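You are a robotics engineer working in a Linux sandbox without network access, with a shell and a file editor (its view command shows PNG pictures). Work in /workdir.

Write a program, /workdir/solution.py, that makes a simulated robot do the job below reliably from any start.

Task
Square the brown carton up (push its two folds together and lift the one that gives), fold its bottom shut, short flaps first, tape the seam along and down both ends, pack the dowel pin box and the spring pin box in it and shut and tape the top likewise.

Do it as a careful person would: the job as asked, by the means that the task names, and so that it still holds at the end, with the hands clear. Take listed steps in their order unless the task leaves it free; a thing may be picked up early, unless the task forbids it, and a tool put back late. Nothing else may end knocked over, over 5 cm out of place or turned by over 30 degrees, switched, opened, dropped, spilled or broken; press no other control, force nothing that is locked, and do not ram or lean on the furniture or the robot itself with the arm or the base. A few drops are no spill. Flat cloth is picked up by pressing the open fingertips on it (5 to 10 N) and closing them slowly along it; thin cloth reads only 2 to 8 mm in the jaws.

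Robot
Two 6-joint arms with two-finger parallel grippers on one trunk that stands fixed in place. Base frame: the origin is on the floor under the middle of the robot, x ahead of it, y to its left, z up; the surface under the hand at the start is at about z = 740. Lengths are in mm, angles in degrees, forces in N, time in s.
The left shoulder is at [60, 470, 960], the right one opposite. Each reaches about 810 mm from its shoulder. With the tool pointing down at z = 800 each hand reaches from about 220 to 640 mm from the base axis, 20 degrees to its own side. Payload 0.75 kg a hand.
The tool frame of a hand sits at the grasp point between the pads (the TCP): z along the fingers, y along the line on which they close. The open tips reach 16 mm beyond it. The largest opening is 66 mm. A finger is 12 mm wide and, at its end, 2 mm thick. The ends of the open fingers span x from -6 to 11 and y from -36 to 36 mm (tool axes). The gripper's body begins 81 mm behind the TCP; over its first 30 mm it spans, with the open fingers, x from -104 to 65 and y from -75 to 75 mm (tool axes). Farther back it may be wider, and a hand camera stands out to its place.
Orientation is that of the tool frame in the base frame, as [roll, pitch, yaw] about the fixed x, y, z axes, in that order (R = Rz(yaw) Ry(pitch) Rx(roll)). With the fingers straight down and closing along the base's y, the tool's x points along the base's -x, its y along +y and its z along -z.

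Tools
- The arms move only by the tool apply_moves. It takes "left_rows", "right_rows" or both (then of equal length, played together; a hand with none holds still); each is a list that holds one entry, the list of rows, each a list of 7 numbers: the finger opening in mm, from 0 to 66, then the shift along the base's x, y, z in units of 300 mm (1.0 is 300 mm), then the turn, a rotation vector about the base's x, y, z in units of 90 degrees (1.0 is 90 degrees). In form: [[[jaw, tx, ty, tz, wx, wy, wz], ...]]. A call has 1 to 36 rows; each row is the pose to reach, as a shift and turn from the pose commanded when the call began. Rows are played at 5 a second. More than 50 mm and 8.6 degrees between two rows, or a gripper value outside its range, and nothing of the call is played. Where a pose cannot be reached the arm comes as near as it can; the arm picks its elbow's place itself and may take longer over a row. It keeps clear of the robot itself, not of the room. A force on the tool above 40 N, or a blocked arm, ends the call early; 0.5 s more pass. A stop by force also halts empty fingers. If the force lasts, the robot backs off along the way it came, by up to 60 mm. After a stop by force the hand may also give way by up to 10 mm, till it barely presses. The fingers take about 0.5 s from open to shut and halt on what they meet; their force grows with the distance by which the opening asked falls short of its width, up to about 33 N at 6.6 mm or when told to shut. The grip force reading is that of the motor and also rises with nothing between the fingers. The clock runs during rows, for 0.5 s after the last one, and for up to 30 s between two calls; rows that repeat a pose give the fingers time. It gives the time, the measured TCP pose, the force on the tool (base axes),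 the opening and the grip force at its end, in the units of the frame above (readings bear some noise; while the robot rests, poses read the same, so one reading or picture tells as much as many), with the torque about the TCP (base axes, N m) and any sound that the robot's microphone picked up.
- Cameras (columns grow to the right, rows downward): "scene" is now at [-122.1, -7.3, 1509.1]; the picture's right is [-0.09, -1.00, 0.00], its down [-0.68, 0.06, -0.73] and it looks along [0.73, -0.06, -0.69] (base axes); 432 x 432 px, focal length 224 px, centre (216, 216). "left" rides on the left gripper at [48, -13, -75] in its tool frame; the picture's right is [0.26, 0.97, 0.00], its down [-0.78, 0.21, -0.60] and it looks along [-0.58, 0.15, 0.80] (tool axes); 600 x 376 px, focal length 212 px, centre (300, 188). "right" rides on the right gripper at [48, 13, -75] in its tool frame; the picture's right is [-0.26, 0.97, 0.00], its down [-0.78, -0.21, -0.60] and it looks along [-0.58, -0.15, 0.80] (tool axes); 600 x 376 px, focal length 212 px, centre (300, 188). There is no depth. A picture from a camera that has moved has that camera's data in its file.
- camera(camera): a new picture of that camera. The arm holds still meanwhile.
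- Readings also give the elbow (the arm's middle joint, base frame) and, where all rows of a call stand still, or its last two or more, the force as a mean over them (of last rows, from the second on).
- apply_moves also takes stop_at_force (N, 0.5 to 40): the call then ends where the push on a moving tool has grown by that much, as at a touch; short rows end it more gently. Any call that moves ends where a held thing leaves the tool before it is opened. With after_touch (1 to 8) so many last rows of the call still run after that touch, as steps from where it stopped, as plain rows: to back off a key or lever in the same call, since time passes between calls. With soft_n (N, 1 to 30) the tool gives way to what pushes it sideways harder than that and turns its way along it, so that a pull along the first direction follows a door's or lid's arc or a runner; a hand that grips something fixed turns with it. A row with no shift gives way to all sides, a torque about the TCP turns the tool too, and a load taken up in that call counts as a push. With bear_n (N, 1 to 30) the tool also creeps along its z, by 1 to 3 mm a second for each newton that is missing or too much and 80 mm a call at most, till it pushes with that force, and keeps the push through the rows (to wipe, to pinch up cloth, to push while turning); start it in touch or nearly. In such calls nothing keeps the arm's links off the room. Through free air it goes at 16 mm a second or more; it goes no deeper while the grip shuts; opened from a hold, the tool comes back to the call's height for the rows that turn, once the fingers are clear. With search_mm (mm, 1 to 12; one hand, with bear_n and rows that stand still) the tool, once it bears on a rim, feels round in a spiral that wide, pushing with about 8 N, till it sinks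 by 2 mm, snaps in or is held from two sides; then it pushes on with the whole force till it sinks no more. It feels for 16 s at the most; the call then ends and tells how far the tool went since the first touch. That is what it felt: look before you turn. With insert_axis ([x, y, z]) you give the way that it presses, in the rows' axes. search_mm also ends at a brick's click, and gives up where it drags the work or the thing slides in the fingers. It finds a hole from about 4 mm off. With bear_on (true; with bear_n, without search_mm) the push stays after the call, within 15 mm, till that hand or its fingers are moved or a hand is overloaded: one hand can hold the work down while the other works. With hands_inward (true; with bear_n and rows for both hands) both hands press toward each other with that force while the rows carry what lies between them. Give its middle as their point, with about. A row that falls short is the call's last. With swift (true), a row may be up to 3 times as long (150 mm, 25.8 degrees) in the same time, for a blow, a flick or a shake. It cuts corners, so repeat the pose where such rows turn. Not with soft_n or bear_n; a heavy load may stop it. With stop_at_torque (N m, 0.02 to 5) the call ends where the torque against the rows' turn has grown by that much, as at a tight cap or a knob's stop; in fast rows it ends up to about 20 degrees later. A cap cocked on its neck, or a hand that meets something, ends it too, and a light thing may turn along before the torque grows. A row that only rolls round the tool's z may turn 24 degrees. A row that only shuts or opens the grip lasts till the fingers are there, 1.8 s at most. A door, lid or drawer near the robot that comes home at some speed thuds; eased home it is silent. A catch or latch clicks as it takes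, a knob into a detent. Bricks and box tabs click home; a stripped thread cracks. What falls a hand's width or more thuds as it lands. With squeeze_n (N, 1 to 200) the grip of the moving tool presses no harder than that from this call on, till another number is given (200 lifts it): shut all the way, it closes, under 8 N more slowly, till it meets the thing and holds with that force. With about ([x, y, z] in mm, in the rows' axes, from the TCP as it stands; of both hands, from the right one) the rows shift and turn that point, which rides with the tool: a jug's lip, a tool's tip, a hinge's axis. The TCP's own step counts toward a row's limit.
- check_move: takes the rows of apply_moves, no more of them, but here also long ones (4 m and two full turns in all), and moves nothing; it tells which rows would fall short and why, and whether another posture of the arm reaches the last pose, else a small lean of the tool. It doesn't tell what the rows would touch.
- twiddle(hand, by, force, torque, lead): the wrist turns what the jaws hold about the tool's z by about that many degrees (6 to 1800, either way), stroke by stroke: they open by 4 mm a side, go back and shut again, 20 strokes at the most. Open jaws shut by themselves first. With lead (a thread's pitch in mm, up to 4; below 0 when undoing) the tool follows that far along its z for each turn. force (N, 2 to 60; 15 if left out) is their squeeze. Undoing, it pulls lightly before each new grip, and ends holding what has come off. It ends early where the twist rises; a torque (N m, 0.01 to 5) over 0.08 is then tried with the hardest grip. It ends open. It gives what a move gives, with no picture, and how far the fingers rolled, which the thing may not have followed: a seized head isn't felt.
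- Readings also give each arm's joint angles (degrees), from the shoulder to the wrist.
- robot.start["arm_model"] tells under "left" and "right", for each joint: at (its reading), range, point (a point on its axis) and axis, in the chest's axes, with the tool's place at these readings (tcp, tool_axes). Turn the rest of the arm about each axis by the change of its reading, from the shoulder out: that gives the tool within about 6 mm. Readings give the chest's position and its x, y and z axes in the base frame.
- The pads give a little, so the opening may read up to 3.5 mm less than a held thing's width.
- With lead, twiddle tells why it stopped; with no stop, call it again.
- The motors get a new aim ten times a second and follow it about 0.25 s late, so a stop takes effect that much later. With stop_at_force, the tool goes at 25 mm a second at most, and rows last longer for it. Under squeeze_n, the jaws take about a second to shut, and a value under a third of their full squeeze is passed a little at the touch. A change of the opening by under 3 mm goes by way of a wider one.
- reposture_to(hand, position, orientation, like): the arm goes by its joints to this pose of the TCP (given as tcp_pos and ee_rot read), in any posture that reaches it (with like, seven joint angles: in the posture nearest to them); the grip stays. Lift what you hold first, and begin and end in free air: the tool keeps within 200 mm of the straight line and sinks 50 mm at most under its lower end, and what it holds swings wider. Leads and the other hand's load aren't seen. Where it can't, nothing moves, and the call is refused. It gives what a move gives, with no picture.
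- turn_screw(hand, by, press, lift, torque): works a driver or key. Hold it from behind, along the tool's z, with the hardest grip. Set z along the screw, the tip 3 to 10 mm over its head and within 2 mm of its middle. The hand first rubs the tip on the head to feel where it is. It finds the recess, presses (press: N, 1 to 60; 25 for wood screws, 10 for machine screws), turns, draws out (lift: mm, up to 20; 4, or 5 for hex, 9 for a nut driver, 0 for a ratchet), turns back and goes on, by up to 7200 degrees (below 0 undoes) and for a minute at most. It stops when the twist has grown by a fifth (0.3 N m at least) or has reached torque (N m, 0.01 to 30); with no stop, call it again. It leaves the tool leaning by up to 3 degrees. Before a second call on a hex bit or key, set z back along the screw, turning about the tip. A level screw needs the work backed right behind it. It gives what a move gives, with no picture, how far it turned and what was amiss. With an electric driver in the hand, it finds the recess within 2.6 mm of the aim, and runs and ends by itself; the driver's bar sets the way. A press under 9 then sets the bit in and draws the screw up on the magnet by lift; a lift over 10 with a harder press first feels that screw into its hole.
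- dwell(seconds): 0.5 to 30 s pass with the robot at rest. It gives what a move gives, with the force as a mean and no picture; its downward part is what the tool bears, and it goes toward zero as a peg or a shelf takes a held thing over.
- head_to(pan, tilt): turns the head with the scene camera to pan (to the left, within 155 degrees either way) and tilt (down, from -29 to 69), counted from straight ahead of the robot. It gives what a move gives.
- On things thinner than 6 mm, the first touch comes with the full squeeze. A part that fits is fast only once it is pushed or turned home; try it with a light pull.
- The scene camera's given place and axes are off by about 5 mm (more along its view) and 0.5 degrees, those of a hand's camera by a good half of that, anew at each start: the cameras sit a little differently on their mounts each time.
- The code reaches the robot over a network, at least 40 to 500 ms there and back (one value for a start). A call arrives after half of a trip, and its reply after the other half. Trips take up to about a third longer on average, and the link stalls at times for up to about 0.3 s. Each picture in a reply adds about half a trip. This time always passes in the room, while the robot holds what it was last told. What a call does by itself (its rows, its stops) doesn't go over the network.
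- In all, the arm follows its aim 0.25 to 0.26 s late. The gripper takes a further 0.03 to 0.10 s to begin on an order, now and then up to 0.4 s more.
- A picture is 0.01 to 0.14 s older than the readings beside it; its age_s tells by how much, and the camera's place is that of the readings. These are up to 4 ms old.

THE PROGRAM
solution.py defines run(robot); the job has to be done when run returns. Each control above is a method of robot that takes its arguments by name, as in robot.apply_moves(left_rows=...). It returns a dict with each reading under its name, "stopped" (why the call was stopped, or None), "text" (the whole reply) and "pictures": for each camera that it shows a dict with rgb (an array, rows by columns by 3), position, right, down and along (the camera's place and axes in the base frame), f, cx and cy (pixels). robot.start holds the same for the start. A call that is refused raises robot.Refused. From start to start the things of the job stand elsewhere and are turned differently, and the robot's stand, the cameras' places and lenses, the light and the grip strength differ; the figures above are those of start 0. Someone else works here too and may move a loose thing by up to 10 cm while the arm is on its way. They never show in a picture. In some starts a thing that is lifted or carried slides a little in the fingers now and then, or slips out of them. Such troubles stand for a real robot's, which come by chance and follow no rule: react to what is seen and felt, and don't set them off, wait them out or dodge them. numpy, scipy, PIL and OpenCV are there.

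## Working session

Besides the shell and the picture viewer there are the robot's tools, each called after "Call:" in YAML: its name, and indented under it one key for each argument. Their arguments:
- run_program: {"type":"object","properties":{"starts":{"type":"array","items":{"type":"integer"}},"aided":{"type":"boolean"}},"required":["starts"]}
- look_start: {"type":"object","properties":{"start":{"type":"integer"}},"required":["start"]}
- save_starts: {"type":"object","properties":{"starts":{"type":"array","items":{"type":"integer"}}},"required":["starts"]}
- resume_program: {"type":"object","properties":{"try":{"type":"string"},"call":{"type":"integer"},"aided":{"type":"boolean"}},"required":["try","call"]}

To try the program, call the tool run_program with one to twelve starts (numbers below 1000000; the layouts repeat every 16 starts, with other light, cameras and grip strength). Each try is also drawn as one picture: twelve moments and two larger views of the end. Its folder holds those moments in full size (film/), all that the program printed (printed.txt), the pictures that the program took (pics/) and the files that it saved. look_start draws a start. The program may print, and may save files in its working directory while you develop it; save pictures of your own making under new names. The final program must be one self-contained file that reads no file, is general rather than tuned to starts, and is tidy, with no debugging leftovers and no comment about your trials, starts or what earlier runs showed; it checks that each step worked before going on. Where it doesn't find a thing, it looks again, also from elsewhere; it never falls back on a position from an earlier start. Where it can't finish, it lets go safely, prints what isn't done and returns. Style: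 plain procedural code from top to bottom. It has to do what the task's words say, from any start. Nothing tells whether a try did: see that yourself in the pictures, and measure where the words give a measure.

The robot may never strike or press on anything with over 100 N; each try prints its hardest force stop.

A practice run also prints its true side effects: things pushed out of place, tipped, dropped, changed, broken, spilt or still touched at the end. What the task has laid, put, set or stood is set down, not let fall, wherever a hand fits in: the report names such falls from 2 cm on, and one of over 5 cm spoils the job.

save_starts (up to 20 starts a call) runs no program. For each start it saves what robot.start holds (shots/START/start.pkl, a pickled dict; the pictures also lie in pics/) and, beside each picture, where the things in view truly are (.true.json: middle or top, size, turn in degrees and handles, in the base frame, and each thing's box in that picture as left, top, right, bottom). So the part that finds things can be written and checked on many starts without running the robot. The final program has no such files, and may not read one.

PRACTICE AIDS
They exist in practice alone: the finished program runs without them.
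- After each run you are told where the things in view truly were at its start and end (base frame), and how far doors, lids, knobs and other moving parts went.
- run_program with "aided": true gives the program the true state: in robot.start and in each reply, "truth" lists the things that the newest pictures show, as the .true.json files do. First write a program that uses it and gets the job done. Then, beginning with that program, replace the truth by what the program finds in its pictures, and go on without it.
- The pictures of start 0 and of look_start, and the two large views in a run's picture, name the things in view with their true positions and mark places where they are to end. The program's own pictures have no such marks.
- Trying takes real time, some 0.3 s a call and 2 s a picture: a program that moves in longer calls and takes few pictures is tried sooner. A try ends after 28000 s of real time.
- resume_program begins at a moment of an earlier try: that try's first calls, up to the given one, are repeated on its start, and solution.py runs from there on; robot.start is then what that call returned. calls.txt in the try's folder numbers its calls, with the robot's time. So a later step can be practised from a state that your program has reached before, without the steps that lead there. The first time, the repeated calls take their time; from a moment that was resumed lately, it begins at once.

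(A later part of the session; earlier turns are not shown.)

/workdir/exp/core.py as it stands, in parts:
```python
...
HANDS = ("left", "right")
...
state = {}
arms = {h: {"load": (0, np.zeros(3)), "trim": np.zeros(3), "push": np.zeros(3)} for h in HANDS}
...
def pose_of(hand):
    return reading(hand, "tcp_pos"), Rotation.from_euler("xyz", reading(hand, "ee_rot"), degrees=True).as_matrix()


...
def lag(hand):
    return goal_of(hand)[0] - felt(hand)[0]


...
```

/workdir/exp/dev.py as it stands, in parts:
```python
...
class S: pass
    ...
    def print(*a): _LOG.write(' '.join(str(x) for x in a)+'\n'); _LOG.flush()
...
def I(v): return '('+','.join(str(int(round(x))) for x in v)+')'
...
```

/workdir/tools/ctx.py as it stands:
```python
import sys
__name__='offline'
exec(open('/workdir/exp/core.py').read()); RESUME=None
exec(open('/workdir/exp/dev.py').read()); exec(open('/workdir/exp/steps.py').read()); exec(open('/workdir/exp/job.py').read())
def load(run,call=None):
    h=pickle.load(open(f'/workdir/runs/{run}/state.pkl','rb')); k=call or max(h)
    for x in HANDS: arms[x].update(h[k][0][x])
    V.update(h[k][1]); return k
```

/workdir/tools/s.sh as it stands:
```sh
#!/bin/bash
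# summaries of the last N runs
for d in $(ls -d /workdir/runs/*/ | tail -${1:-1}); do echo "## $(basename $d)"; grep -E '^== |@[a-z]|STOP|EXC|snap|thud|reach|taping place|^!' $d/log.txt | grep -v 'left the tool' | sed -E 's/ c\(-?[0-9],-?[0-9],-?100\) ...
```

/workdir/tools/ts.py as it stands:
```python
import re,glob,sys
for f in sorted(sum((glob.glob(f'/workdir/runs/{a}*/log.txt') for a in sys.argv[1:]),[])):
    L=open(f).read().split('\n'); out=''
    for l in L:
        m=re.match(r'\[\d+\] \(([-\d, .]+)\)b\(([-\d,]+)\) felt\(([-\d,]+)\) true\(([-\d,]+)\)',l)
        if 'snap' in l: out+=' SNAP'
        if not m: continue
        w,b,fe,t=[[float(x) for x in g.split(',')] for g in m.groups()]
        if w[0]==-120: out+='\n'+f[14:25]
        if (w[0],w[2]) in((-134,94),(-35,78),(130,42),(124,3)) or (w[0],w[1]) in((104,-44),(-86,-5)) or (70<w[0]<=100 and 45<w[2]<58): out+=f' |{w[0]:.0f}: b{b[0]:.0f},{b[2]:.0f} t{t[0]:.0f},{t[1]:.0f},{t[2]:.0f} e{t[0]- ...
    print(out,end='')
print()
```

Call:
run_program:
  starts: [1,9,10,12,15,7]
  aided: true

```text
start 1: the program ran to its end; ended at 1309 s after 609 calls; force stops 0; side effects: none; picture: runs/084_start1/film.png
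truly, at the start (base frame, mm): brown carton middle [377.0, -40.0, 742.0], turned -90.0 degrees; dowel pin box middle [626.0, -119.0, 757.0], turned 172.0 degrees; brown carton inside top [332.0, -40.0, 813.0], turned -90.0 degrees; spring pin box middle [625.0, -216.0, 757.0], turned -158.0 degrees; red tape gun middle [415.0, 139.0, 769.0], turned 2.0 degrees; brown carton left wall middle [376.0, -10.0, 748.0], turned to 2.0 degrees (shut 90.0, open 0.0); brown carton left bottom flap middle [294.0, -10.0, 748.0], turned to 0.0 degrees (shut 90.0, open 0.0); brown carton left top flap middle [459.0, -10.0, 748.0], turned to 0.0 degrees (shut 90.0, open 0.0); brown carton back wall middle [376.0, -180.0, 751.0], turned to 178.0 degrees (shut 90.0, open 0.0); brown carton front bottom flap middle [290.0, -40.0, 742.0], turned to 0.0 degrees (shut 90.0, open 0.0); brown carton back bottom flap middle [290.0, -180.0, 751.0], turned to 0.0 degrees (shut 90.0, open 0.0); brown carton back top flap middle [463.0, -180.0, 751.0], turned to 0.0 degrees (shut 90.0, open 0.0); brown carton front top flap middle [463.0, -40.0, 742.0], turned to 0.0 degrees (shut 90.0, open 0.0)
truly, at the end (base frame, mm): brown carton middle [363.0, -98.0, 792.0], turned -98.0 degrees; brown carton front top flap middle [328.0, -93.0, 843.0], turned to 90.3 degrees (shut 90.0, open 0.0); brown carton right top flap middle [281.0, -155.0, 839.0], turned to 90.0 degrees (shut 90.0, open 0.0); brown carton back top flap middle [256.0, -87.0, 843.0], turned to 90.0 degrees (shut 90.0, open 0.0); brown carton left top flap middle [302.0, -25.0, 839.0], turned to 90.0 degrees (shut 90.0, open 0.0); brown carton right wall middle [277.0, -191.0, 792.0], turned to 88.0 degrees (shut 90.0, open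 0.0)
truly, parts that move: brown carton left wall turns from 90 (shut) to 0 (open) degrees: 2 at the start, 2 to 135 on the way, 88 at the end; brown carton left bottom flap turns from 90 (shut) to 0 (open) degrees: 0 at the start, 0 to 171.2 on the way, 89.7 at the end; brown carton left top flap turns from 90 (shut) to 0 (open) degrees: 0 at the start, -39.7 to 142.2 on the way, 90 at the end; brown carton back wall turns from 90 (shut) to 0 (open) degrees: 178 at the start, 45 to 178 on the way, 92 at the end; brown carton front bottom flap turns from 90 (shut) to 0 (open) degrees: 0 at the start, 0 to 90.7 on the way, 90 at the end; brown carton back bottom flap turns from 90 (shut) to 0 (open) degrees: 0 at the start, -8.4 to 90.6 on the way, 90 at the end; brown carton back top flap turns from 90 (shut) to 0 (open) degrees: 0 at the start, -111 to 90.4 on the way, 90 at the end; brown carton front top flap turns from 90 (shut) to 0 (open) degrees: 0 at the start, -38.7 to 90.3 on the way, 90.3 at the end

start 9: the program ran to its end; ended at 1094 s after 572 calls; force stops 0; side effects: none; picture: runs/084_start9/film.png
truly, at the start (base frame, mm): dowel pin box middle [655.0, 101.0, 757.0], turned -58.0 degrees; brown carton inside top [383.0, 110.0, 813.0], turned -103.0 degrees; spring pin box middle [597.0, -150.0, 757.0], turned -152.0 degrees; brown carton back wall middle [396.0, -37.0, 751.0], turned to 178.0 degrees (shut 90.0, open 0.0); brown carton back bottom flap middle [312.0, -18.0, 751.0], turned to 0.0 degrees (shut 90.0, open 0.0); brown carton left bottom flap middle [353.0, 147.0, 748.0], turned to 0.0 degrees (shut 90.0, open 0.0); brown carton back top flap middle [480.0, -56.0, 751.0], turned to 0.0 degrees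 (shut 90.0, open 0.0); brown carton front bottom flap middle [342.0, 119.0, 742.0], turned to 0.0 degrees (shut 90.0, open 0.0); brown carton left wall middle [433.0, 129.0, 748.0], turned to 2.0 degrees (shut 90.0, open 0.0); red tape gun middle [465.0, 339.0, 769.0], turned 2.0 degrees; brown carton left top flap middle [514.0, 111.0, 748.0], turned to 0.0 degrees (shut 90.0, open 0.0)
truly, at the end (base frame, mm): brown carton left top flap middle [365.0, 61.0, 835.0], turned to 97.3 degrees (shut 90.0, open 0.0); brown carton back top flap middle [290.0, 36.0, 843.0], turned to 90.2 degrees (shut 90.0, open 0.0); brown carton front top flap middle [347.0, -8.0, 843.0], turned to 90.5 degrees (shut 90.0, open 0.0); brown carton left wall middle [388.0, 88.0, 792.0], turned to 87.3 degrees (shut 90.0, open 0.0); brown carton back wall middle [264.0, 60.0, 792.0], turned to 92.7 degrees (shut 90.0, open 0.0); red tape gun middle [468.0, 334.0, 769.0], turned -6.0 degrees
truly, parts that move: brown carton back wall turns from 90 (shut) to 0 (open) degrees: 178 at the start, 45 to 178 on the way, 92.7 at the end; brown carton back bottom flap turns from 90 (shut) to 0 (open) degrees: 0 at the start, -6.5 to 90.6 on the way, 90 at the end; brown carton left bottom flap turns from 90 (shut) to 0 (open) degrees: 0 at the start, 0 to 155.4 on the way, 89.7 at the end; brown carton back top flap turns from 90 (shut) to 0 (open) degrees: 0 at the start, -108.2 to 90.5 on the way, 90.2 at the end; brown carton front bottom flap turns from 90 (shut) to 0 (open) degrees: 0 at the start, 0 to 90.6 on the way, 90.1 at the end; brown carton left wall turns from 90 (shut) to 0 (open) degrees: 2 at the start, 2 to 135 on the way, 87.3 at the end; brown carton left top flap turns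 from 90 (shut) to 0 (open) degrees: 0 at the start, -41.2 to 167.1 on the way, 97.3 at the end; brown carton right bottom flap turns from 90 (shut) to 0 (open) degrees: 0.1 at the start, 0.1 to 168.1 on the way, 89.7 at the end

start 10: the program ran to its end; ended at 1129 s after 565 calls; force stops 0; side effects: pin carton back is still touched; picture: runs/084_start10/film.png
truly, at the start (base frame, mm): brown carton middle [385.0, 67.0, 742.0], turned -79.0 degrees; dowel pin box middle [638.0, 197.0, 757.0], turned 149.0 degrees; brown carton inside top [341.0, 59.0, 813.0], turned -79.0 degrees; spring pin box middle [631.0, 62.0, 757.0], turned -71.0 degrees; brown carton back bottom flap middle [327.0, -87.0, 751.0], turned to 0.0 degrees (shut 90.0, open 0.0); brown carton back wall middle [411.0, -70.0, 751.0], turned to 178.0 degrees (shut 90.0, open 0.0); brown carton back top flap middle [496.0, -54.0, 751.0], turned to 0.0 degrees (shut 90.0, open 0.0); brown carton front bottom flap middle [300.0, 51.0, 742.0], turned to 0.0 degrees (shut 90.0, open 0.0); brown carton left bottom flap middle [298.0, 81.0, 748.0], turned to 0.0 degrees (shut 90.0, open 0.0); red tape gun middle [430.0, 336.0, 769.0], turned 0.0 degrees; brown carton left wall middle [379.0, 97.0, 748.0], turned to 2.0 degrees (shut 90.0, open 0.0); brown carton front top flap middle [470.0, 83.0, 742.0], turned to 0.0 degrees (shut 90.0, open 0.0); brown carton left top flap middle [460.0, 112.0, 748.0], turned to 0.0 degrees (shut 90.0, open 0.0); bronze bush middle [502.0, -436.0, 757.0], turned 90.0 degrees
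truly, at the end (base frame, mm): brown carton left top flap middle [343.0, 80.0, 836.0], turned to 94.9 degrees (shut 90.0, open 0.0); brown carton back top flap middle [269.0, 54.0, 843.0], turned to 89.7 degrees (shut 90.0, open 0.0); brown carton front top flap middle [326.0, 10.0, 843.0], turned to 89.9 degrees (shut 90.0, open 0.0); brown carton left wall middle [366.0, 107.0, 792.0], turned to 87.7 degrees (shut 90.0, open 0.0); brown carton right top flap middle [252.0, -16.0, 839.0], turned to 89.7 degrees (shut 90.0, open 0.0); brown carton back wall middle [243.0, 79.0, 792.0], turned to 92.3 degrees (shut 90.0, open 0.0); red tape gun middle [438.0, 337.0, 769.0], turned -4.0 degrees
truly, parts that move: brown carton back bottom flap turns from 90 (shut) to 0 (open) degrees: 0 at the start, -6.1 to 90.4 on the way, 90 at the end; brown carton back wall turns from 90 (shut) to 0 (open) degrees: 178 at the start, 45 to 178 on the way, 92.3 at the end; brown carton back top flap turns from 90 (shut) to 0 (open) degrees: 0 at the start, -97.5 to 90.4 on the way, 89.7 at the end; brown carton front bottom flap turns from 90 (shut) to 0 (open) degrees: 0 at the start, 0 to 90.4 on the way, 90 at the end; brown carton left bottom flap turns from 90 (shut) to 0 (open) degrees: 0 at the start, 0 to 151.9 on the way, 89.7 at the end; brown carton left wall turns from 90 (shut) to 0 (open) degrees: 2 at the start, 2 to 135 on the way, 87.7 at the end; brown carton front top flap turns from 90 (shut) to 0 (open) degrees: 0 at the start, -39.8 to 90.5 on the way, 89.9 at the end; brown carton left top flap turns from 90 (shut) to 0 (open) degrees: 0 at the start, -37.3 to 163.1 on the way, 94.9 at the end

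start 12: the program ran to its end; ended at 801 s after 413 calls; force stops 1, the hardest at 40 N; side effects: pin carton back top is still touched; pin carton front top is still touched; picture: runs/084_start12/film.png
truly, at the start (base frame, mm): brown carton middle [359.0, 224.0, 742.0], turned -72.0 degrees; dowel pin box middle [608.0, 69.0, 757.0], turned 130.0 degrees; brown carton inside top [316.0, 210.0, 813.0], turned -72.0 degrees; spring pin box middle [575.0, 235.0, 757.0], turned 94.0 degrees; feed unit base middle [562.0, -590.0, 803.0], turned -90.0 degrees; bronze bush middle [502.0, -732.0, 757.0], turned 90.0 degrees; bronze bush middle [502.0, -448.0, 757.0], turned 90.0 degrees; red tape gun middle [415.0, 439.0, 769.0], turned 2.0 degrees; short sleeve middle [562.0, -732.0, 763.0], turned 90.0 degrees; feed roller middle [502.0, -392.0, 759.0], turned 90.0 degrees; feed roller middle [562.0, -788.0, 759.0], turned 90.0 degrees; feed roller middle [562.0, -392.0, 759.0], turned 90.0 degrees; toothed pulley middle [622.0, -732.0, 755.0], turned 90.0 degrees; bronze bush middle [502.0, -844.0, 757.0], turned 90.0 degrees; bronze bush middle [502.0, -336.0, 757.0], turned 90.0 degrees; roller shaft middle [682.0, -732.0, 815.0], turned 90.0 degrees
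truly, at the end (base frame, mm): brown carton middle [444.0, -40.0, 792.0], turned -95.0 degrees; dowel pin box middle [373.0, -61.0, 763.0], turned 177.0 degrees; brown carton inside top [372.0, -34.0, 748.0], turned -95.0 degrees; spring pin box middle [373.0, -10.0, 763.0], turned 177.0 degrees; brown carton back top flap middle [306.0, -33.0, 878.0], turned to 9.9 degrees (shut 90.0, open 0.0); brown carton front top flap middle [442.0, -39.0, 879.0], turned to 2.6 degrees (shut 90.0, open 0.0); brown carton back wall middle [300.0, -32.0, 792.0], turned to 92.0 degrees (shut 90.0, open 0.0); brown carton right top flap middle [365.0, -102.0, 841.0], turned to 87.6 degrees (shut 90.0, open 0.0); brown carton left top flap middle [379.0, 32.0, 852.0], turned to 69.3 degrees (shut 90.0, open 0.0); brown carton back bottom flap middle [336.0, -35.0, 742.0], turned to 90.0 degrees (shut 90.0, open 0.0); brown carton right wall middle [363.0, -137.0, 792.0], turned to 88.0 degrees (shut 90.0, open 0.0); brown carton left wall middle [380.0, 66.0, 792.0], turned to 88.0 degrees (shut 90.0, open 0.0); brown carton left bottom flap middle [379.0, 30.0, 745.0], turned to 89.7 degrees (shut 90.0, open 0.0); brown carton front bottom flap middle [408.0, -37.0, 742.0], turned to 90.0 degrees (shut 90.0, open 0.0); feed roller middle [502.0, -392.0, 759.0], turned 90.0 degrees; long pillar middle [682.0, -336.0, 792.0], turned 90.0 degrees
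truly, parts that move: brown carton left top flap turns from 90 (shut) to 0 (open) degrees: 0 at the start, -37.4 to 125.1 on the way, 69.3 at the end; brown carton left wall turns from 90 (shut) to 0 (open) degrees: 2 at the start, 2 to 135 on the way, 88 at the end; brown carton front top flap turns from 90 (shut) to 0 (open) degrees: 0 at the start, -35.4 to 12.3 on the way, 2.6 at the end; brown carton left bottom flap turns from 90 (shut) to 0 (open) degrees: 0 at the start, 0 to 158.8 on the way, 89.7 at the end; brown carton front bottom flap turns from 90 (shut) to 0 (open) degrees: 0 at the start, 0 to 90.4 on the way, 90 at the end; brown carton back top flap turns from 90 (shut) to 0 (open) degrees: 0 at the start, -105.6 to 15.8 on the way, 9.9 at the end; brown carton back wall turns from 90 (shut) to 0 (open) degrees: 178 at the start, 45 to 178 on the way, 92 at the end; brown carton back bottom flap turns from 90 (shut) to 0 (open) degrees: 0 at the start, -8.3 to 90.4 on the way, 90 at the end

start 15: the program ran to its end; ended at 616 s after 318 calls; force stops 1, the hardest at 40 N; side effects: dowel pin box is still touched; picture: runs/084_start15/film.png
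truly, at the start (base frame, mm): dowel pin box middle [588.0, 194.0, 757.0], turned -9.0 degrees; brown carton inside top [343.0, 121.0, 813.0], turned -56.0 degrees; spring pin box middle [557.0, -144.0, 757.0], turned 173.0 degrees; brown carton back bottom flap middle [386.0, -18.0, 751.0], turned to 0.0 degrees (shut 90.0, open 0.0); red tape gun middle [452.0, 336.0, 769.0], turned -1.0 degrees; brown carton left top flap middle [432.0, 217.0, 748.0], turned to 0.0 degrees (shut 90.0, open 0.0); brown carton back wall middle [458.0, 30.0, 751.0], turned to 178.0 degrees (shut 90.0, open 0.0); brown carton front top flap middle [452.0, 194.0, 742.0], turned to 0.0 degrees (shut 90.0, open 0.0); brown carton left wall middle [363.0, 171.0, 748.0], turned to 2.0 degrees (shut 90.0, open 0.0); brown carton front bottom flap middle [308.0, 98.0, 742.0], turned to 0.0 degrees (shut 90.0, open 0.0); brown carton left bottom flap middle [295.0, 125.0, 748.0], turned to 0.0 degrees (shut 90.0, open 0.0); brown carton back top flap middle [530.0, 78.0, 751.0], turned to 0.0 degrees (shut 90.0, open 0.0)
truly, at the end (base frame, mm): brown carton middle [406.0, -33.0, 792.0], turned -91.0 degrees; dowel pin box middle [577.0, 199.0, 782.0], turned -9.0 degrees; brown carton inside top [334.0, -32.0, 748.0], turned -91.0 degrees; spring pin box middle [557.0, -144.0, 757.0], turned 173.0 degrees; red tape gun middle [457.0, 341.0, 769.0], turned -2.0 degrees; carton leaflet middle [826.0, 111.0, 873.0], turned -93.0 degrees; brown carton left top flap middle [335.0, 78.0, 873.0], turned to -18.8 degrees (shut 90.0, open 0.0); brown carton front top flap middle [418.0, -33.0, 877.0], turned to -19.8 degrees (shut 90.0, open 0.0); brown carton right top flap middle [333.0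, -149.0, 873.0], turned to -19.1 degrees (shut 90.0, open 0.0); brown carton left bottom flap middle [336.0, 31.0, 745.0], turned to 89.8 degrees (shut 90.0, open 0.0); brown carton front bottom flap middle [370.0, -33.0, 742.0], turned to 90.1 degrees (shut 90.0, open 0.0); brown carton right wall middle [332.0, -137.0, 792.0], turned to 87.3 degrees (shut 90.0, open 0.0); brown carton right bottom flap middle [331.0, -101.0, 745.0], turned to 89.8 degrees (shut 90.0, open 0.0); brown carton back wall middle [262.0, -37.0, 792.0], turned to 92.7 degrees (shut 90.0, open 0.0); brown carton back top flap middle [232.0, -37.0, 862.0], turned to -57.9 degrees (shut 90.0, open 0.0); bronze bush middle [502.0, -436.0, 757.0], turned 90.0 degrees
truly, parts that move: brown carton back bottom flap turns from 90 (shut) to 0 (open) degrees: 0 at the start, -8.2 to 90.4 on the way, 90 at the end; brown carton left top flap turns from 90 (shut) to 0 (open) degrees: 0 at the start, -38.9 to 0 on the way, -18.8 at the end; brown carton back wall turns from 90 (shut) to 0 (open) degrees: 178 at the start, 45 to 178 on the way, 92.7 at the end; brown carton front top flap turns from 90 (shut) to 0 (open) degrees: 0 at the start, -38.7 to 4 on the way, -19.8 at the end; brown carton left wall turns from 90 (shut) to 0 (open) degrees: 2 at the start, 2 to 135 on the way, 87.3 at the end; brown carton front bottom flap turns from 90 (shut) to 0 (open) degrees: 0 at the start, 0 to 90.4 on the way, 90.1 at the end; brown carton left bottom flap turns from 90 (shut) to 0 (open) degrees: 0 at the start, 0 to 156.6 on the way, 89.8 at the end; brown carton back top flap turns from 90 (shut) to 0 (open) degrees: 0 at the start, -102.6 to 7.1 on the way, -57.9 at the end

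start 7: the program ran to its end; ended at 475 s after 255 calls; force stops 1, the hardest at 40 N; side effects: pin carton right is still touched; pin carton left is still touched; picture: runs/084_start7/film.png
truly, at the start (base frame, mm): brown carton middle [318.0, 100.0, 742.0], turned -91.0 degrees; dowel pin box middle [618.0, 151.0, 757.0], turned 77.0 degrees; brown carton inside top [273.0, 100.0, 813.0], turned -91.0 degrees; spring pin box middle [618.0, -65.0, 757.0], turned -155.0 degrees; brown carton back top flap middle [402.0, -42.0, 751.0], turned to 0.0 degrees (shut 90.0, open 0.0); brown carton back wall middle [315.0, -40.0, 751.0], turned to 178.0 degrees (shut 90.0, open 0.0); red tape gun middle [415.0, 339.0, 769.0], turned 2.0 degrees; brown carton back bottom flap middle [229.0, -39.0, 751.0], turned to 0.0 degrees (shut 90.0, open 0.0); brown carton left top flap middle [401.0, 128.0, 748.0], turned to 0.0 degrees (shut 90.0, open 0.0); brown carton left wall middle [318.0, 130.0, 748.0], turned to 2.0 degrees (shut 90.0, open 0.0); brown carton front top flap middle [404.0, 98.0, 742.0], turned to 0.0 degrees (shut 90.0, open 0.0); brown carton left bottom flap middle [236.0, 131.0, 748.0], turned to 0.0 degrees (shut 90.0, open 0.0); feed roller middle [502.0, -492.0, 759.0], turned 90.0 degrees; feed roller middle [562.0, -492.0, 759.0], turned 90.0 degrees
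truly, at the end (base frame, mm): brown carton middle [279.0, -51.0, 861.0], turned -89.0 degrees; dowel pin box middle [618.0, 151.0, 757.0], turned 77.0 degrees; brown carton inside top [351.0, -50.0, 906.0], turned -89.0 degrees; spring pin box middle [618.0, -65.0, 757.0], turned -155.0 degrees; brown carton right wall middle [352.0, -154.0, 861.0], turned to 87.7 degrees (shut 90.0, open 0.0); brown carton right bottom flap middle [353.0, -119.0, 907.0], turned to 91.7 degrees (shut 90.0, open 0.0); brown carton right top flap middle [352.0, -154.0, 779.0], turned to -0.0 degrees (shut 90.0, open 0.0); brown carton left top flap middle [350.0, 49.0, 779.0], turned to 0.0 degrees (shut 90.0, open 0.0); brown carton front bottom flap middle [315.0, -50.0, 912.0], turned to 90.1 degrees (shut 90.0, open 0.0); brown carton back bottom flap middle [387.0, -55.0, 912.0], turned to 90.3 degrees (shut 90.0, open 0.0); brown carton back wall middle [423.0, -54.0, 861.0], turned to 92.3 degrees (shut 90.0, open 0.0); brown carton front top flap middle [278.0, -51.0, 775.0], turned to -2.5 degrees (shut 90.0, open 0.0); red tape gun middle [416.0, 334.0, 769.0], turned -3.0 degrees; feed roller middle [502.0, -492.0, 759.0], turned 90.0 degrees; thumb nut middle [622.0, -436.0, 756.0], turned 90.0 degrees; feed roller middle [562.0, -492.0, 759.0], turned 90.0 degrees
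truly, parts that move: brown carton back top flap turns from 90 (shut) to 0 (open) degrees: 0 at the start, -0.4 to 2.6 on the way, 1.4 at the end; brown carton back wall turns from 90 (shut) to 0 (open) degrees: 178 at the start, 45 to 178 on the way, 92.3 at the end; brown carton back bottom flap turns from 90 (shut) to 0 (open) degrees: 0 at the start, -11.2 to 90.5 on the way, 90.3 at the end; brown carton left top flap turns from 90 (shut) to 0 (open) degrees: 0 at the start, 0 to 0 on the way, 0 at the end; brown carton left wall turns from 90 (shut) to 0 (open) degrees: 2 at the start, 2 to 135 on the way, 87.6 at the end; brown carton front top flap turns from 90 (shut) to 0 (open) degrees: 0 at the start, -2.6 to 5.8 on the way, -2.5 at the end; brown carton left bottom flap turns from 90 (shut) to 0 (open) degrees: 0 at the start, 0 to 140.9 on the way, 90.1 at the end; brown carton front bottom flap turns from 90 (shut) to 0 (open) degrees: 0.2 at the start, 0.1 to 90.5 on the way, 90.1 at the end
```

```bash
cd /workdir && tools/s.sh 6 | sed -E 's/! (spring|dowel) \([-0-9,]+\) [lr] \([-0-9,]+\) [0-9]+//g; s/ bt=-[56][0-9] ft=-[12][0-9]( lt=-[12][0-9] rt=-[12][0-9])?//g; s/ (bb|bt)=(4[0-9]|5[0-3]) (fb|ft)=5[0-3]//g'; python tools/ts.py 084; grep -h ' hold (' runs/084*/log.txt | awk '{print $2}' | tr '\n' ' '
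```

```text
## 084_start1
|0@0 C(377,-110,747) a(0,100,0) c(100,0,0) th2 C(377,-110,747) a(0,100,0) c(100,0,0) th2 C(348,-188,746) a(1,100,0) c(100,-1,0) th2 |1@40 C(345,-122,814) a(2,100,0) c(100,-2,0) |2@78 C(327,-27,861) a(-1,100,0) |3@98 C(328,-24,861) a(0,100,0) lb=110 rb=110 |4@123 C(333,-17,861) a(8,100,0) bb=51 bt=2 fb=53 |5@146 C(318,3,861) a(73,69,0) |6@167 C(322,-2,861) a(73,68,0) bt=5 ft=-3 ~snap C(312,0,861) a(68,73,0) bt=2 |7@243 C(338,-45,861) a(2,100,0) |8@264 C(378,-45,813) a(-6,100,0) c(-100,-6,0) |9@290 C(323,-12,792) a(7,100,0) |10@310 C(331,-7,792) a(0,100,0) |11@334   C(331,-7,792) a(0,100,0) ! in ['(-112,-295)757.0', '(-34,1)764.0'] |12@369   C(331,-10,792) a(0,100,0) ! in ['(23,-1)763.0', '(-38,1)764.0'] |13@406 C(333,-13,792) a(6,100,0) lt=84 rt=86 |14@433 C(329,-14,792) a(8,100,0) |15@455 C(325,10,792) a(72,70,0) |16@476 C(328,5,792) a(73,68,0) ~snap, ~snap, snap C(327,5,792) a(73,68,0) |17@553 C(292,-90,792) a(14,99,0) C(292,-90,792) a(14,99,0) 
## 084_start10
|0@0 C(398,-2,747) a(-19,98,0) c(98,19,0) th2 C(349,-116,747) a(-1,100,0) c(100,1,0) th2 |1@19 C(338,-57,814) a(-6,100,0) c(100,6,0) |2@56 C(338,-38,861) a(-8,100,0) th86 |3@76 C(339,-38,861) a(-9,100,0) |4@102 C(343,-30,861) a(-1,100,0) bb=50 bt=2 fb=53 |5@123 C(315,7,861) a(65,76,0) C(316,7,861) a(73,68,0) |6@163 C(319,3,861) a(73,68,0) bt=5 ft=-3 ~snap C(306,7,861) a(67,74,0) |7@241 C(342,-44,861) a(-1,100,0) |8@263 C(372,-44,813) a(-9,100,0) c(-100,-9,0) |9@289 C(324,-26,792) a(-9,100,0) |10@309 C(330,-17,792) a(-17,99,0) |11@331   C(330,-17,792) a(-17,99,0) ! in ['(34,-4)764.0', '(27,-311)757.0'] |12@367   C(328,-10,792) a(-17,99,0) ! in ['(34,-4)764.0', '(-25,1)763.0'] |13@404 C(328,-12,792) a(-18,98,0) |14@431 C(327,-12,792) a(-17,99,0) |15@452 C(298,34,792) a(70,72,0) |16@473 C(299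,32,792) a(69,72,0) ~snap C(297,32,792) a(68,74,0) |17@553 
## 084_start12
|0@0 C(381,158,747) a(-31,95,0) c(95,31,0) th2 C(348,-116,747) a(-2,100,0) c(100,2,0) th2 |1@19 C(350,-45,814) a(-3,100,0) c(100,3,0) |2@56 C(336,-53,861) a(3,100,0) |3@76 C(335,-51,861) a(-3,100,0) |4@101 C(334,-46,861) a(1,100,0) bb=50 bt=2 fb=53 |5@124 C(315,12,861) a(68,73,0) |6@146 C(314,12,861) a(68,73,0) bt=2 ~snap C(313,14,861) a(68,73,0) |7@224 C(342,-43,861) a(1,100,1) |8@245 C(372,-46,814) a(5,100,0) c(-100,5,0) |9@272 C(324,-38,792) a(4,100,0) |10@292 C(342,-39,792) a(-3,100,0) |11@315  C(341,-40,792) a(-3,100,0) ! in ['(99,-270)757.0', '(30,-1)764.0'] |12@337   C(341,-34,792) a(-3,100,0) ! in ['(-28,-3)764.0', '(32,0)764.0'] |13@373 C(343,-37,792) a(-3,100,0) lt=69 |14@400 [413] STOP stopped in row 5 (right hand): the force on the tool passed its limit at 40 N (the reading EXC move:return play({h: p[1:] for h, p in plan.items()}, hold, **opt | play:ok=_play(*a,**k); mark(); return ok | play:raise Trouble(reply["stopped"] or "a pose was out of reach") <run_path>.Trouble: 
## 084_start15
|0@0 C(419,88,747) a(-56,83,0) c(83,56,0) th2 C(346,-121,747) a(0,100,0) c(100,0,0) th2 |1@19 C(344,-57,814) a(0,100,0) c(100,0,0) |2@56 C(338,-48,861) a(4,100,0) |3@76 C(336,-50,861) a(1,100,0) |4@102 C(334,-45,861) a(3,100,0) |5@124 C(317,5,861) a(69,73,0) |6@146 C(318,5,861) a(69,72,0) bt=2 ~snap C(312,7,861) a(66,75,0) |7@222 C(334,-46,861) a(-1,100,0) |8@242 C(362,-46,813) a(-2,100,0) c(-100,-2,0) |9@268 C(324,-31,792) a(7,100,0) |10@288 C(334,-35,792) a(2,100,0) |11@310  [318] STOP stopped in row 8 (left hand): the force on the tool passed its limit at 40 N (the readings EXC move:return play({h: p[1:] for h, p in plan.items()}, hold, **opt | play:ok=_play(*a,**k); mark(); return ok | play:raise Trouble(reply["stopped"]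 or "a pose was out of reach") <run_path>.Trouble: 
## 084_start7
|0@0 C(316,30,747) a(2,100,0) c(100,-2,0) th2 C(346,-116,747) a(-1,100,0) c(100,1,0) th2 |1@20 C(341,-49,814) a(1,100,0) c(100,-1,0) |2@57 C(335,-42,861) a(8,100,0) |3@78 C(334,-48,861) a(12,99,0) lb=81 |4@106 C(333,-48,861) a(10,99,0) ft=2 |5@127 C(307,12,861) a(69,72,0) |6@148 C(309,11,861) a(69,72,0) bt=2 ~snap C(306,13,861) a(68,73,0) |7@228 C(338,-47,861) a(0,100,0) |8@248 [254] STOP stopped in row 6 (left hand): the force on the tool passed its limit at 40 N (the readings EXC move:return play({h: p[1:] for h, p in plan.items()}, hold, **opt | play:ok=_play(*a,**k); mark(); return ok | play:raise Trouble(reply["stopped"] or "a pose was out of reach") <run_path>.Trouble: 
## 084_start9
|0@0 C(411,31,747) a(22,98,0) c(98,-22,0) th2 C(347,-115,747) a(0,100,0) c(100,0,0) th2 |1@20 C(343,-53,814) a(-2,100,0) c(100,2,0) |2@57 C(345,-59,861) a(-2,100,0) th86 |3@78 C(340,-61,861) a(-5,100,0) |4@105 C(338,-55,861) a(-3,100,0) |5@127 C(317,5,861) a(70,72,0) |6@149 C(319,2,861) a(70,72,0) bt=3 ~snap C(316,5,861) a(69,73,0) |7@229 C(338,-45,861) a(1,100,0) |8@249 C(368,-45,813) a(-4,100,0) c(-100,-4,0) |9@277 C(326,-39,792) a(1,100,0) |10@299 C(339,-35,792) a(-8,100,0) |11@325   C(339,-35,792) a(-8,100,0) ! in ['(110,-326)757.0', '(-30,-6)764.0'] |12@363    C(339,-40,792) a(-8,100,0) ! in ['(33,-4)764.0', '(-34,-6)764.0'] |13@412 C(340,-40,792) a(-9,100,0) |14@438 C(336,-40,792) a(-7,100,0) |15@460 C(317,15,792) a(69,73,0) |16@482 C(319,13,792) a(68,73,0) ~snap C(318,13,792) a(68,73,0) |17@560 

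084_start1/ |-35: b9,-21 t-46,-4,12 e-2,-1 |124: b0,0 t119,6,-9 e-5,18 SNAP
084_start1/ SNAP |-35: b8,-18 t-42,-6,12 e1,2 |124: b1,0 t117,7,-12 e-6,20 SNAP
084_start10 |-35: b6,-20 t-43,-6,13 e-2,-2 |124: b0,-1 t118,12,-19 e-14,16 SNAP
084_start10 |-35: b9,-19 t-44,-3,12 e0,1 SNAP |124: b1,-1 t118,26,-17 e-13,25
084_start12 |-35: b7,-15 t-36,4,12 e6,-4 |124: b-1,-2 t117,-9,-10 e8,17 SNAP
084_start15 |-35: b7,-19 t-41,-1,12 e1,-2 |124: b-3,-3 t116,5,-11 e-3,4 SNAP
084_start7/ |-35: b6,-19 t-36,-5,12 e5,1 |124: b-2,0 t120,12,-34 e-6,-26 SNAP
084_start9/ |-35: b9,-20 t-45,-5,12 e-1,0 |124: b-3,-1 t116,10,-14 e-11,7 SNAP
084_start9/ |-35: b8,-17 t-44,-4,12 e-1,3 |124: b-2,-2 t116,21,-10 e-10,11 SNAP
(131,40,134)(-2,-2,4) (130,40,137)(-1,-3,4) (134,46,132)(-3,-1,2) (134,45,134)(-2,-1,3) (132,22,131)(0,-2,-2) (123,20,143)(1,-5,0) (133,7,147)(1,-5,-1) (127,47,142)(-2,-4,8) (121,46,144)(-1,-5,8) 
```

```bash
cd /workdir && awk '/== 13/,/== 15/' runs/084_start12/log.txt | cut -c1-170 | sed 's/ fb=90//; s/ lb=90//; s/ rb=90//' | head -12; awk '/== 8/,/== 9/' runs/084_start7/log.txt | cut -c1-250 | head; python - <<'E'
import pickle,numpy as np
for r,a,b in(('084_start7',251,256),('084_start15',315,319)):
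    R=pickle.load(open(f'runs/{r}/reads.pkl','rb'))
    for k in range(a,b):
        x=R.get(k)
        if x: print(r[4:],k,x['left_tcp_pos'],x['left_force'],x['left_joint angles'],x['right_force'],x.get('stopped'))
E
cat > tools/s2.sh <<'E'
#!/bin/bash
/workdir/tools/s.sh $1 | sed -E 's/! (spring|dowel) \([-0-9,]+\) [lr] \([-0-9,]+\) [0-9]+//g; s/ bt=-[56][0-9] ft=-[12][0-9]( lt=-[12][0-9] rt=-[12][0-9])?//g; s/ (bb|bt)=(4[0-9]|5[0-3]) (fb|ft)=5[0-3]//g; s/ c\([-0-9,]+\)//g; s/ a\((-?[0-9]+),[-0-9,]+\)/\1/g; s/C\(([0-9]+),(-?[0-9]+),[0-9]+\)/\1,\2:/g; s/ ! in \[[^]]*\]//g; s/EXC [^|]*\|[^|]*\|[^|]*Trouble/EXC/; s/ +/ /g'
E
chmod +x tools/s2.sh
```

```text
== 13 short @373
[382] short: L (346,107,841) d(1,-1,1) F(-4,6,3) R (354,-129,830) d(1,-1,2) F(-6,-10,3) o37.7
      C(342,-36,792) a(-3,100,0) c(0,0,100) th87 bb=90 bt=-60 ft=-18 lt=-13 rt=125
   [383] STOP stopped in row 5 (right hand): the held thing left the tool; the commanded pose is now the
   [384] STOP stopped in row 1 (right hand): the held thing left the tool; the commanded pose is now the
   [386] STOP stopped in row 3 (right hand): the held thing left the tool; the commanded pose is now the
[388] short: L (350,59,845) d(4,-2,17) F(-8,12,3) R (354,-128,830) d(1,0,2) F(1,1,1)
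      C(341,-34,792) a(-4,100,0) c(0,0,100) th87 bb=90 bt=-60 ft=-18 lt=104 rt=127
   [392] STOP stopped in row 3 (right hand): the held thing left the tool; the commanded pose is now the
[393] pinch: L (351,67,848) d(5,-1,18) F(-4,5,0) o13.5 R (354,-136,838) d(1,-1,8) F(1,4,0)
      C(343,-31,792) a(-4,100,0) c(0,0,100) th87 bb=90 bt=-60 ft=-18 lt=119 rt=154
     @short C(343,-37,792) a(-3,100,0) c(0,0,100) th87 bt=-60 ft=-18 lt=69 rt=88
== 8 lie @248
   room [17, 20]
   [254] STOP stopped in row 6 (left hand): the force on the tool passed its limit at 40 N (the readings
EXC move:return play({h: p[1:] for h, p in plan.items()}, hold, **opt | play:ok=_play(*a,**k); mark(); return ok | play:raise Trouble(reply["stopped"] or "a pose was out of reach") <run_path>.Trouble: stopped in row 6 (left hand): the force on the to
start7 251 [569.1, 251.2, 1306.3] [3.5, -1.9, 2.0] [20.0, -0.1, 0.0, 87.7, -50.7, -11.8, -6.0] [1.9, 2.0, -4.9] None
start7 252 [326.0, 94.7, 1012.2] [-0.3, -2.1, 3.2] [50.7, -5.3, 0.0, 129.0, -50.0, -12.1, -6.9] [-0.9, -0.9, 5.0] None
start7 253 [324.1, 93.5, 859.7] [1.1, -1.6, 5.6] [51.1, 20.3, 0.0, 135.7, -13.9, -40.5, -45.6] [2.2, -0.8, 5.9] None
start7 254 [338.4, 74.3, 858.3] [-0.4, 1.1, -2.0] [52.9, 22.5, 0.0, 130.7, -8.1, -37.1, -47.7] [0.4, -0.6, -3.2] stopped in row 6 (left hand): the force on the tool passed its limit at 40 N (the readings are from after the stop); the commanded pose is now the measured oneTraceback (most recent call last):
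  File "<stdin>", line 6, in <module>
KeyError: 'left_tcp_pos'
```

```bash
cd /workdir && for d in runs/08[34]*; do awk '/== 8/,/== 9/' $d/log.txt | grep '\[0 F' | sed -E 's/ th[0-9]+//g' | cut -c1-200; done; echo; for d in runs/08[34]*; do awk '/== 15/,/== 16/' $d/log.txt | grep '\[0 F' | sed -E 's/ th[0-9]+//g'| cut -c1-200; done; echo;  for d in runs/084*; do awk '/== 5/,/== 6/' $d/log.txt | grep '\[0 F' | sed -E 's/ th[0-9]+//g'| cut -c1-200; done; awk '/== 11/,/== 12/' runs/084_start15/log.txt | cut -c1-200|head -5; python - <<'E'
import pickle,numpy as np
R=pickle.load(open(f'/workdir/runs/084_start15/reads.pkl','rb'))
for k in (317,318):
    x=R[k]; print(x['left_tcp_pos'],x['left_force'],x['left_joint angles'])
E
```

```text
    [0 F17 g199 w(0,0,0)] [3 F13 g199 w(-2,0,0)] [6 F21 g204 w(-3,-2,1)] [9 F19 g207 w(-4,-2,3)] [12 F17 g209 w(-3,-2,4)] [14 F17 g209 w(-3,-2,3)] (18,1,11)
    [0 F11 g195 w(0,0,0)] [3 F13 g199 w(0,0,0)] [6 F20 g204 w(0,-1,3)] [9 F16 g208 w(0,0,3)] [12 F15 g210 w(0,-1,3)] [14 F14 g210 w(1,-1,3)] (14,1,18)
    [0 F31 g219 w(0,0,0)] [3 F12 g215 w(-1,0,0)] [6 F17 g212 w(-2,-2,1)] [9 F16 g211 w(-2,-2,2)] [12 F16 g210 w(-2,-2,2)] [14 F19 g210 w(0,0,1)] (6,-2,-1)
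    [0 F16 g199 w(0,0,0)] [3 F12 g199 w(-2,0,0)] [6 F20 g204 w(-3,-2,1)] [9 F19 g208 w(-4,-2,3)] [12 F17 g209 w(-3,-2,4)] [14 F16 g209 w(-3,-2,4)] (18,1,12)
    [0 F22 g208 w(0,0,1)] [3 F11 g205 w(-2,-2,-1)] [6 F18 g206 w(-4,-5,2)] [9 F18 g208 w(-3,-5,4)] [12 F17 g210 w(-2,-5,6)] [14 F16 g209 w(-1,-4,5)] (12,1,8)
    [0 F26 g211 w(0,0,0)] [3 F15 g212 w(3,1,0)] [6 F17 g212 w(7,0,-2)] [9 F16 g211 w(8,0,-3)] [12 F15 g209 w(8,1,-6)] [14 F16 g209 w(5,0,-6)] (11,-1,11)
    [0 F27 g210 w(0,0,0)] [3 F13 g210 w(0,0,0)] [6 F19 g210 w(1,-1,1)] [9 F17 g210 w(1,-1,1)] [12 F15 g210 w(2,0,0)] [14 F16 g210 w(2,0,0)] (2,-1,2)
    [0 F30 g219 w(0,0,0)] [3 F10 g215 w(-1,0,-1)] [6 F17 g212 w(-2,-2,1)] [9 F14 g210 w(-2,-2,2)] [12 F13 g211 w(-2,-2,2)] [14 F17 g210 w(0,0,2)] (4,-1,-1)

    [0 F17 g208 w(0,0,-4)] [3 F1 g206 w(0,0,-4)] [6 F11 g208 w(0,0,-4)] [8 F6 g208 w(0,0,-4)] (-6,9,-4)
    [0 F19 g210 w(0,0,0)] [3 F3 g209 w(0,0,0)] [6 F11 g211 w(0,0,0)] [8 F7 g212 w(0,0,0)] (1,1,-4)
    [0 F18 g214 w(0,0,-1)] [3 F4 g215 w(0,0,0)] [6 F12 g215 w(0,0,-1)] [9 F7 g216 w(0,0,-1)] (0,1,-4)
    [0 F16 g208 w(0,0,-4)] [3 F1 g206 w(0,0,-3)] [6 F11 g208 w(0,0,-3)] [8 F5 g207 w(0,0,-4)] (1,1,-4)
    [0 F17 g210 w(0,0,0)] [3 F7 g211 w(0,0,2)] [6 F11 g209 w(0,0,2)] [9 F9 g206 w(0,0,-2)] (-27,23,-4)
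    [0 F21 g214 w(0,0,-1)] [3 F6 g214 w(0,0,-1)] [6 F11 g214 w(0,0,-1)] [9 F7 g215 w(0,0,-1)] (-7,6,-4)

    [0 F13 g206 w(0,0,1)] [3 F-2 g205 w(0,0,1)] [6 F7 g207 w(0,0,1)] [8 F2 g208 w(0,0,0)] (4,-4,-1)
    [0 F13 g209 w(0,0,2)] [3 F1 g209 w(0,0,6)] [6 F8 g208 w(0,0,7)] [9 F1 g210 w(0,0,6)] (2,0,-1)
    [0 F10 g209 w(0,0,4)] [3 F5 g210 w(0,0,7)] [5 F2 g211 w(0,0,6)] (1,1,-1)
    [0 F17 g214 w(0,0,3)] [3 F4 g216 w(0,0,4)] [6 F7 g215 w(0,0,4)] [9 F1 g214 w(0,0,4)] (0,4,-1)
    [0 F16 g212 w(0,0,3)] [3 F1 g212 w(0,0,3)] [6 F8 g213 w(0,0,4)] [9 F2 g214 w(0,0,4)] (2,-3,-1)
    [0 F19 g219 w(0,0,2)] [3 F1 g220 w(0,0,3)] [6 F6 g220 w(0,0,4)] [8 F1 g220 w(0,0,3)] (-7,5,-1)
    [0 F16 g213 w(0,0,1)] [3 F2 g213 w(0,0,4)] [6 F9 g215 w(0,0,4)] [9 F1 g216 w(0,0,3)] (3,-2,-1)
== 11 box @310
!  dowel (588,194) l (588,194) 41
[317] shut: L (590,194,774) d(0,0,0) F(-5,4,5) o44.9
       pin box:(588,194,757) yaw-9 tilt0 pin box:(557,-144,757) yaw173 tilt0
   [318] STOP stopped in row 8 (left hand): the force on the tool passed its limit at 40 N (the readings
[590.5, 194.0, 774.5] [-5.1, 3.5, 5.3] [27.6, 62.1, 0.0, 42.3, -0.3, 71.6, 18.6]
[580.1, 199.0, 799.6] [-11.2, 5.3, -2.8] [27.6, 61.1, 0.0, 39.1, -0.2, 79.9, 18.6]
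```

```bash
cd /workdir && cat > tools/u.py <<'E'
# u.py RUN from to hand: goal / sent / read per call
exec(open('/workdir/tools/ctx.py').read())
import glob
d=sorted(glob.glob(f'/workdir/runs/{sys.argv[1]}*'))[-1]; D=pickle.load(open(d+'/reads.pkl','rb')); Hs=pickle.load(open(d+'/state.pkl','rb'))
for k in range(int(sys.argv[2]),int(sys.argv[3])+1):
    r=D.get(k)
    if not r or 'left_tcp_pos' not in r: continue
    state['reading']=r; s=f'{k} '
    for h in HANDS:
        arms[h].update(Hs[k][0][h]); s+=f"{h[0]} read{I(pose_of(h)[0])} sent{I(arms[h]['sent'][0]-pose_of(h)[0])} lag{I(lag(h))} F{I(r[h+'_force'])} o{r[h+'_opening']:.0f} "
    print(s,(r.get('stopped') or '')[:28])
E
python tools/u.py 084_start12 382 396; python - <<'E'
import pickle
R=pickle.load(open('/workdir/runs/084_start12/reads.pkl','rb')); print(R[383]['stopped'])
E
sed -n '383,388p' runs/084_start12/calls.txt | cut -c1-200
```

```text
382 l read(346,107,841) sent(3,-3,5) lag(-1,1,-1) F(-4,6,3) o66 r read(354,-129,830) sent(1,5,4) lag(-1,1,-2) F(-6,-10,3) o38  
383 l read(345,129,857) sent(2,10,38) lag(-2,15,19) F(3,-1,5) o66 r read(354,-129,830) sent(1,5,4) lag(-1,1,-2) F(2,3,3) o39  stopped in row 5 (right hand
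384 l read(345,130,863) sent(0,0,0) lag(-1,14,13) F(1,-2,4) o66 r read(354,-129,830) sent(1,5,4) lag(-1,1,-2) F(2,4,1) o39  stopped in row 1 (right hand
385 l read(349,69,835) sent(-1,1,-1) lag(-3,5,-8) F(-5,6,5) o66 r read(354,-129,830) sent(1,5,4) lag(-1,1,-2) F(0,2,0) o36  
386 l read(347,64,831) sent(2,-7,3) lag(0,-3,-4) F(9,-15,1) o48 r read(354,-128,830) sent(1,5,4) lag(-1,1,-2) F(0,1,2) o36  stopped in row 3 (right hand
387 l read(349,60,844) sent(-1,-3,-10) lag(-3,1,-17) F(-9,11,2) o48 r read(354,-128,830) sent(1,4,3) lag(-1,0,-2) F(0,1,2) o36  
388 l read(350,59,845) sent(-2,-3,-11) lag(-4,2,-17) F(-8,12,3) o36 r read(354,-128,830) sent(1,4,3) lag(-1,0,-2) F(1,1,1) o36  
389 l read(349,59,846) sent(0,0,3) lag(-3,3,-17) F(10,-16,0) o31 r read(353,-129,835) sent(3,1,9) lag(0,-1,-7) F(7,11,-3) o31  
390 l read(350,62,845) sent(1,0,3) lag(-3,3,-17) F(8,-13,0) o24 r read(354,-131,838) sent(3,1,7) lag(-1,-1,-9) F(6,11,0) o25  
391 l read(350,64,848) sent(0,1,1) lag(-4,4,-19) F(9,-15,1) o20 r read(354,-133,837) sent(3,1,8) lag(-1,-1,-8) F(8,12,0) o19  
392 l read(351,67,847) sent(0,0,0) lag(-5,1,-18) F(-4,6,0) o13 r read(354,-137,837) sent(0,0,0) lag(-1,2,-8) F(2,4,2) o11  stopped in row 3 (right hand
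393 l read(351,67,848) sent(0,0,0) lag(-5,1,-18) F(-4,5,0) o14 r read(354,-136,838) sent(0,0,0) lag(-1,1,-8) F(1,4,0) o12  
394 l read(352,65,848) sent(-1,0,1) lag(-5,3,-18) F(7,-9,3) o24 r read(354,-136,838) sent(2,3,8) lag(-1,1,-9) F(0,2,-3) o24  
395 l read(349,69,841) sent(0,2,6) lag(-3,6,-14) F(9,-13,-1) o66 r read(355,-139,835) sent(1,0,8) lag(-2,-2,-8) F(8,9,-2) o66  
396 l read(348,86,942) sent(-3,3,9) lag(-2,3,-8) F(8,-10,-1) o66 r read(354,-157,939) sent(-2,0,9) lag(-1,1,-5) F(5,5,-4) o66  
stopped in row 5 (right hand): the held thing left the tool; the commanded pose is now the measured one
383 739.4 s apply_moves
384 740.4 s apply_moves
385 746.4 s apply_moves
386 747.5 s apply_moves
387 748.7 s apply_moves
388 750.0 s apply_moves
```

```bash
cd /workdir && for d in runs/084*; do grep -E '^\[[0-9]+\] \((-86, -2|-35|5, -8|45, -8|76, -8|100, -8|100, -42)' $d/log.txt | sed -E 's/.*true\((-?[0-9]+),(-?[0-9]+),(-?[0-9]+)\).*/\1:\2/' | tr '\n' ' ' | sed -E 's/ (-11[0-9]:)/\n\1/g'; echo; done; grep -h 'lifted' runs/084*/log.txt | awk 'NR%2==0{print $2,$3,$4}' | tr '\n' ';'
```

```text
-116:1 -46:-4 -14:1 31:2 71:5 94:5 116:-1
-115:1 -42:-6 -15:3 30:3 69:6 92:6 116:10 
-115:-8 -43:-6 -20:2 19:11 58:11 82:13 117:39 -109:-6 -44:-3 -25:11 19:16 60:21 82:20 107:105 
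-114:6 -36:4 -6:-4 44:-13 84:-12 112:-9 116:0 
-117:6 -41:-1 -7:-2 34:0 70:2 93:4 116:9 
-114:3 -36:-5 -7:-5 28:5 63:9 85:7 116:12 
-115:-4 -45:-5 -17:1 27:10 66:9 88:9 116:13
-110:-4 -44:-4 -14:7 26:13 62:15 87:15 117:32 
21.5 32.6 (144,31,129)(-3,-1,0);21.8 32.7 (143,34,131)(-1,-1,2);21.7 32.9 (138,36,137)(1,-2,5);21.6 32.2 (143,37,133)(-1,-1,4);22.0 19.0 (142,31,135)(1,-1,3);22.2 23.1 (139,37,137)(0,-1,4);21.8 27.6 (139,29,134)(-2,-2,-1);21.7 27.8 (139,37,136)(-2,-2,1);21.7 32.7 (156,42,123)(-2,2,1);21.6 32.4 (141,53,131)(-1,0,8);21.8 32.6 (133,58,136)(-3,-2,8);
```

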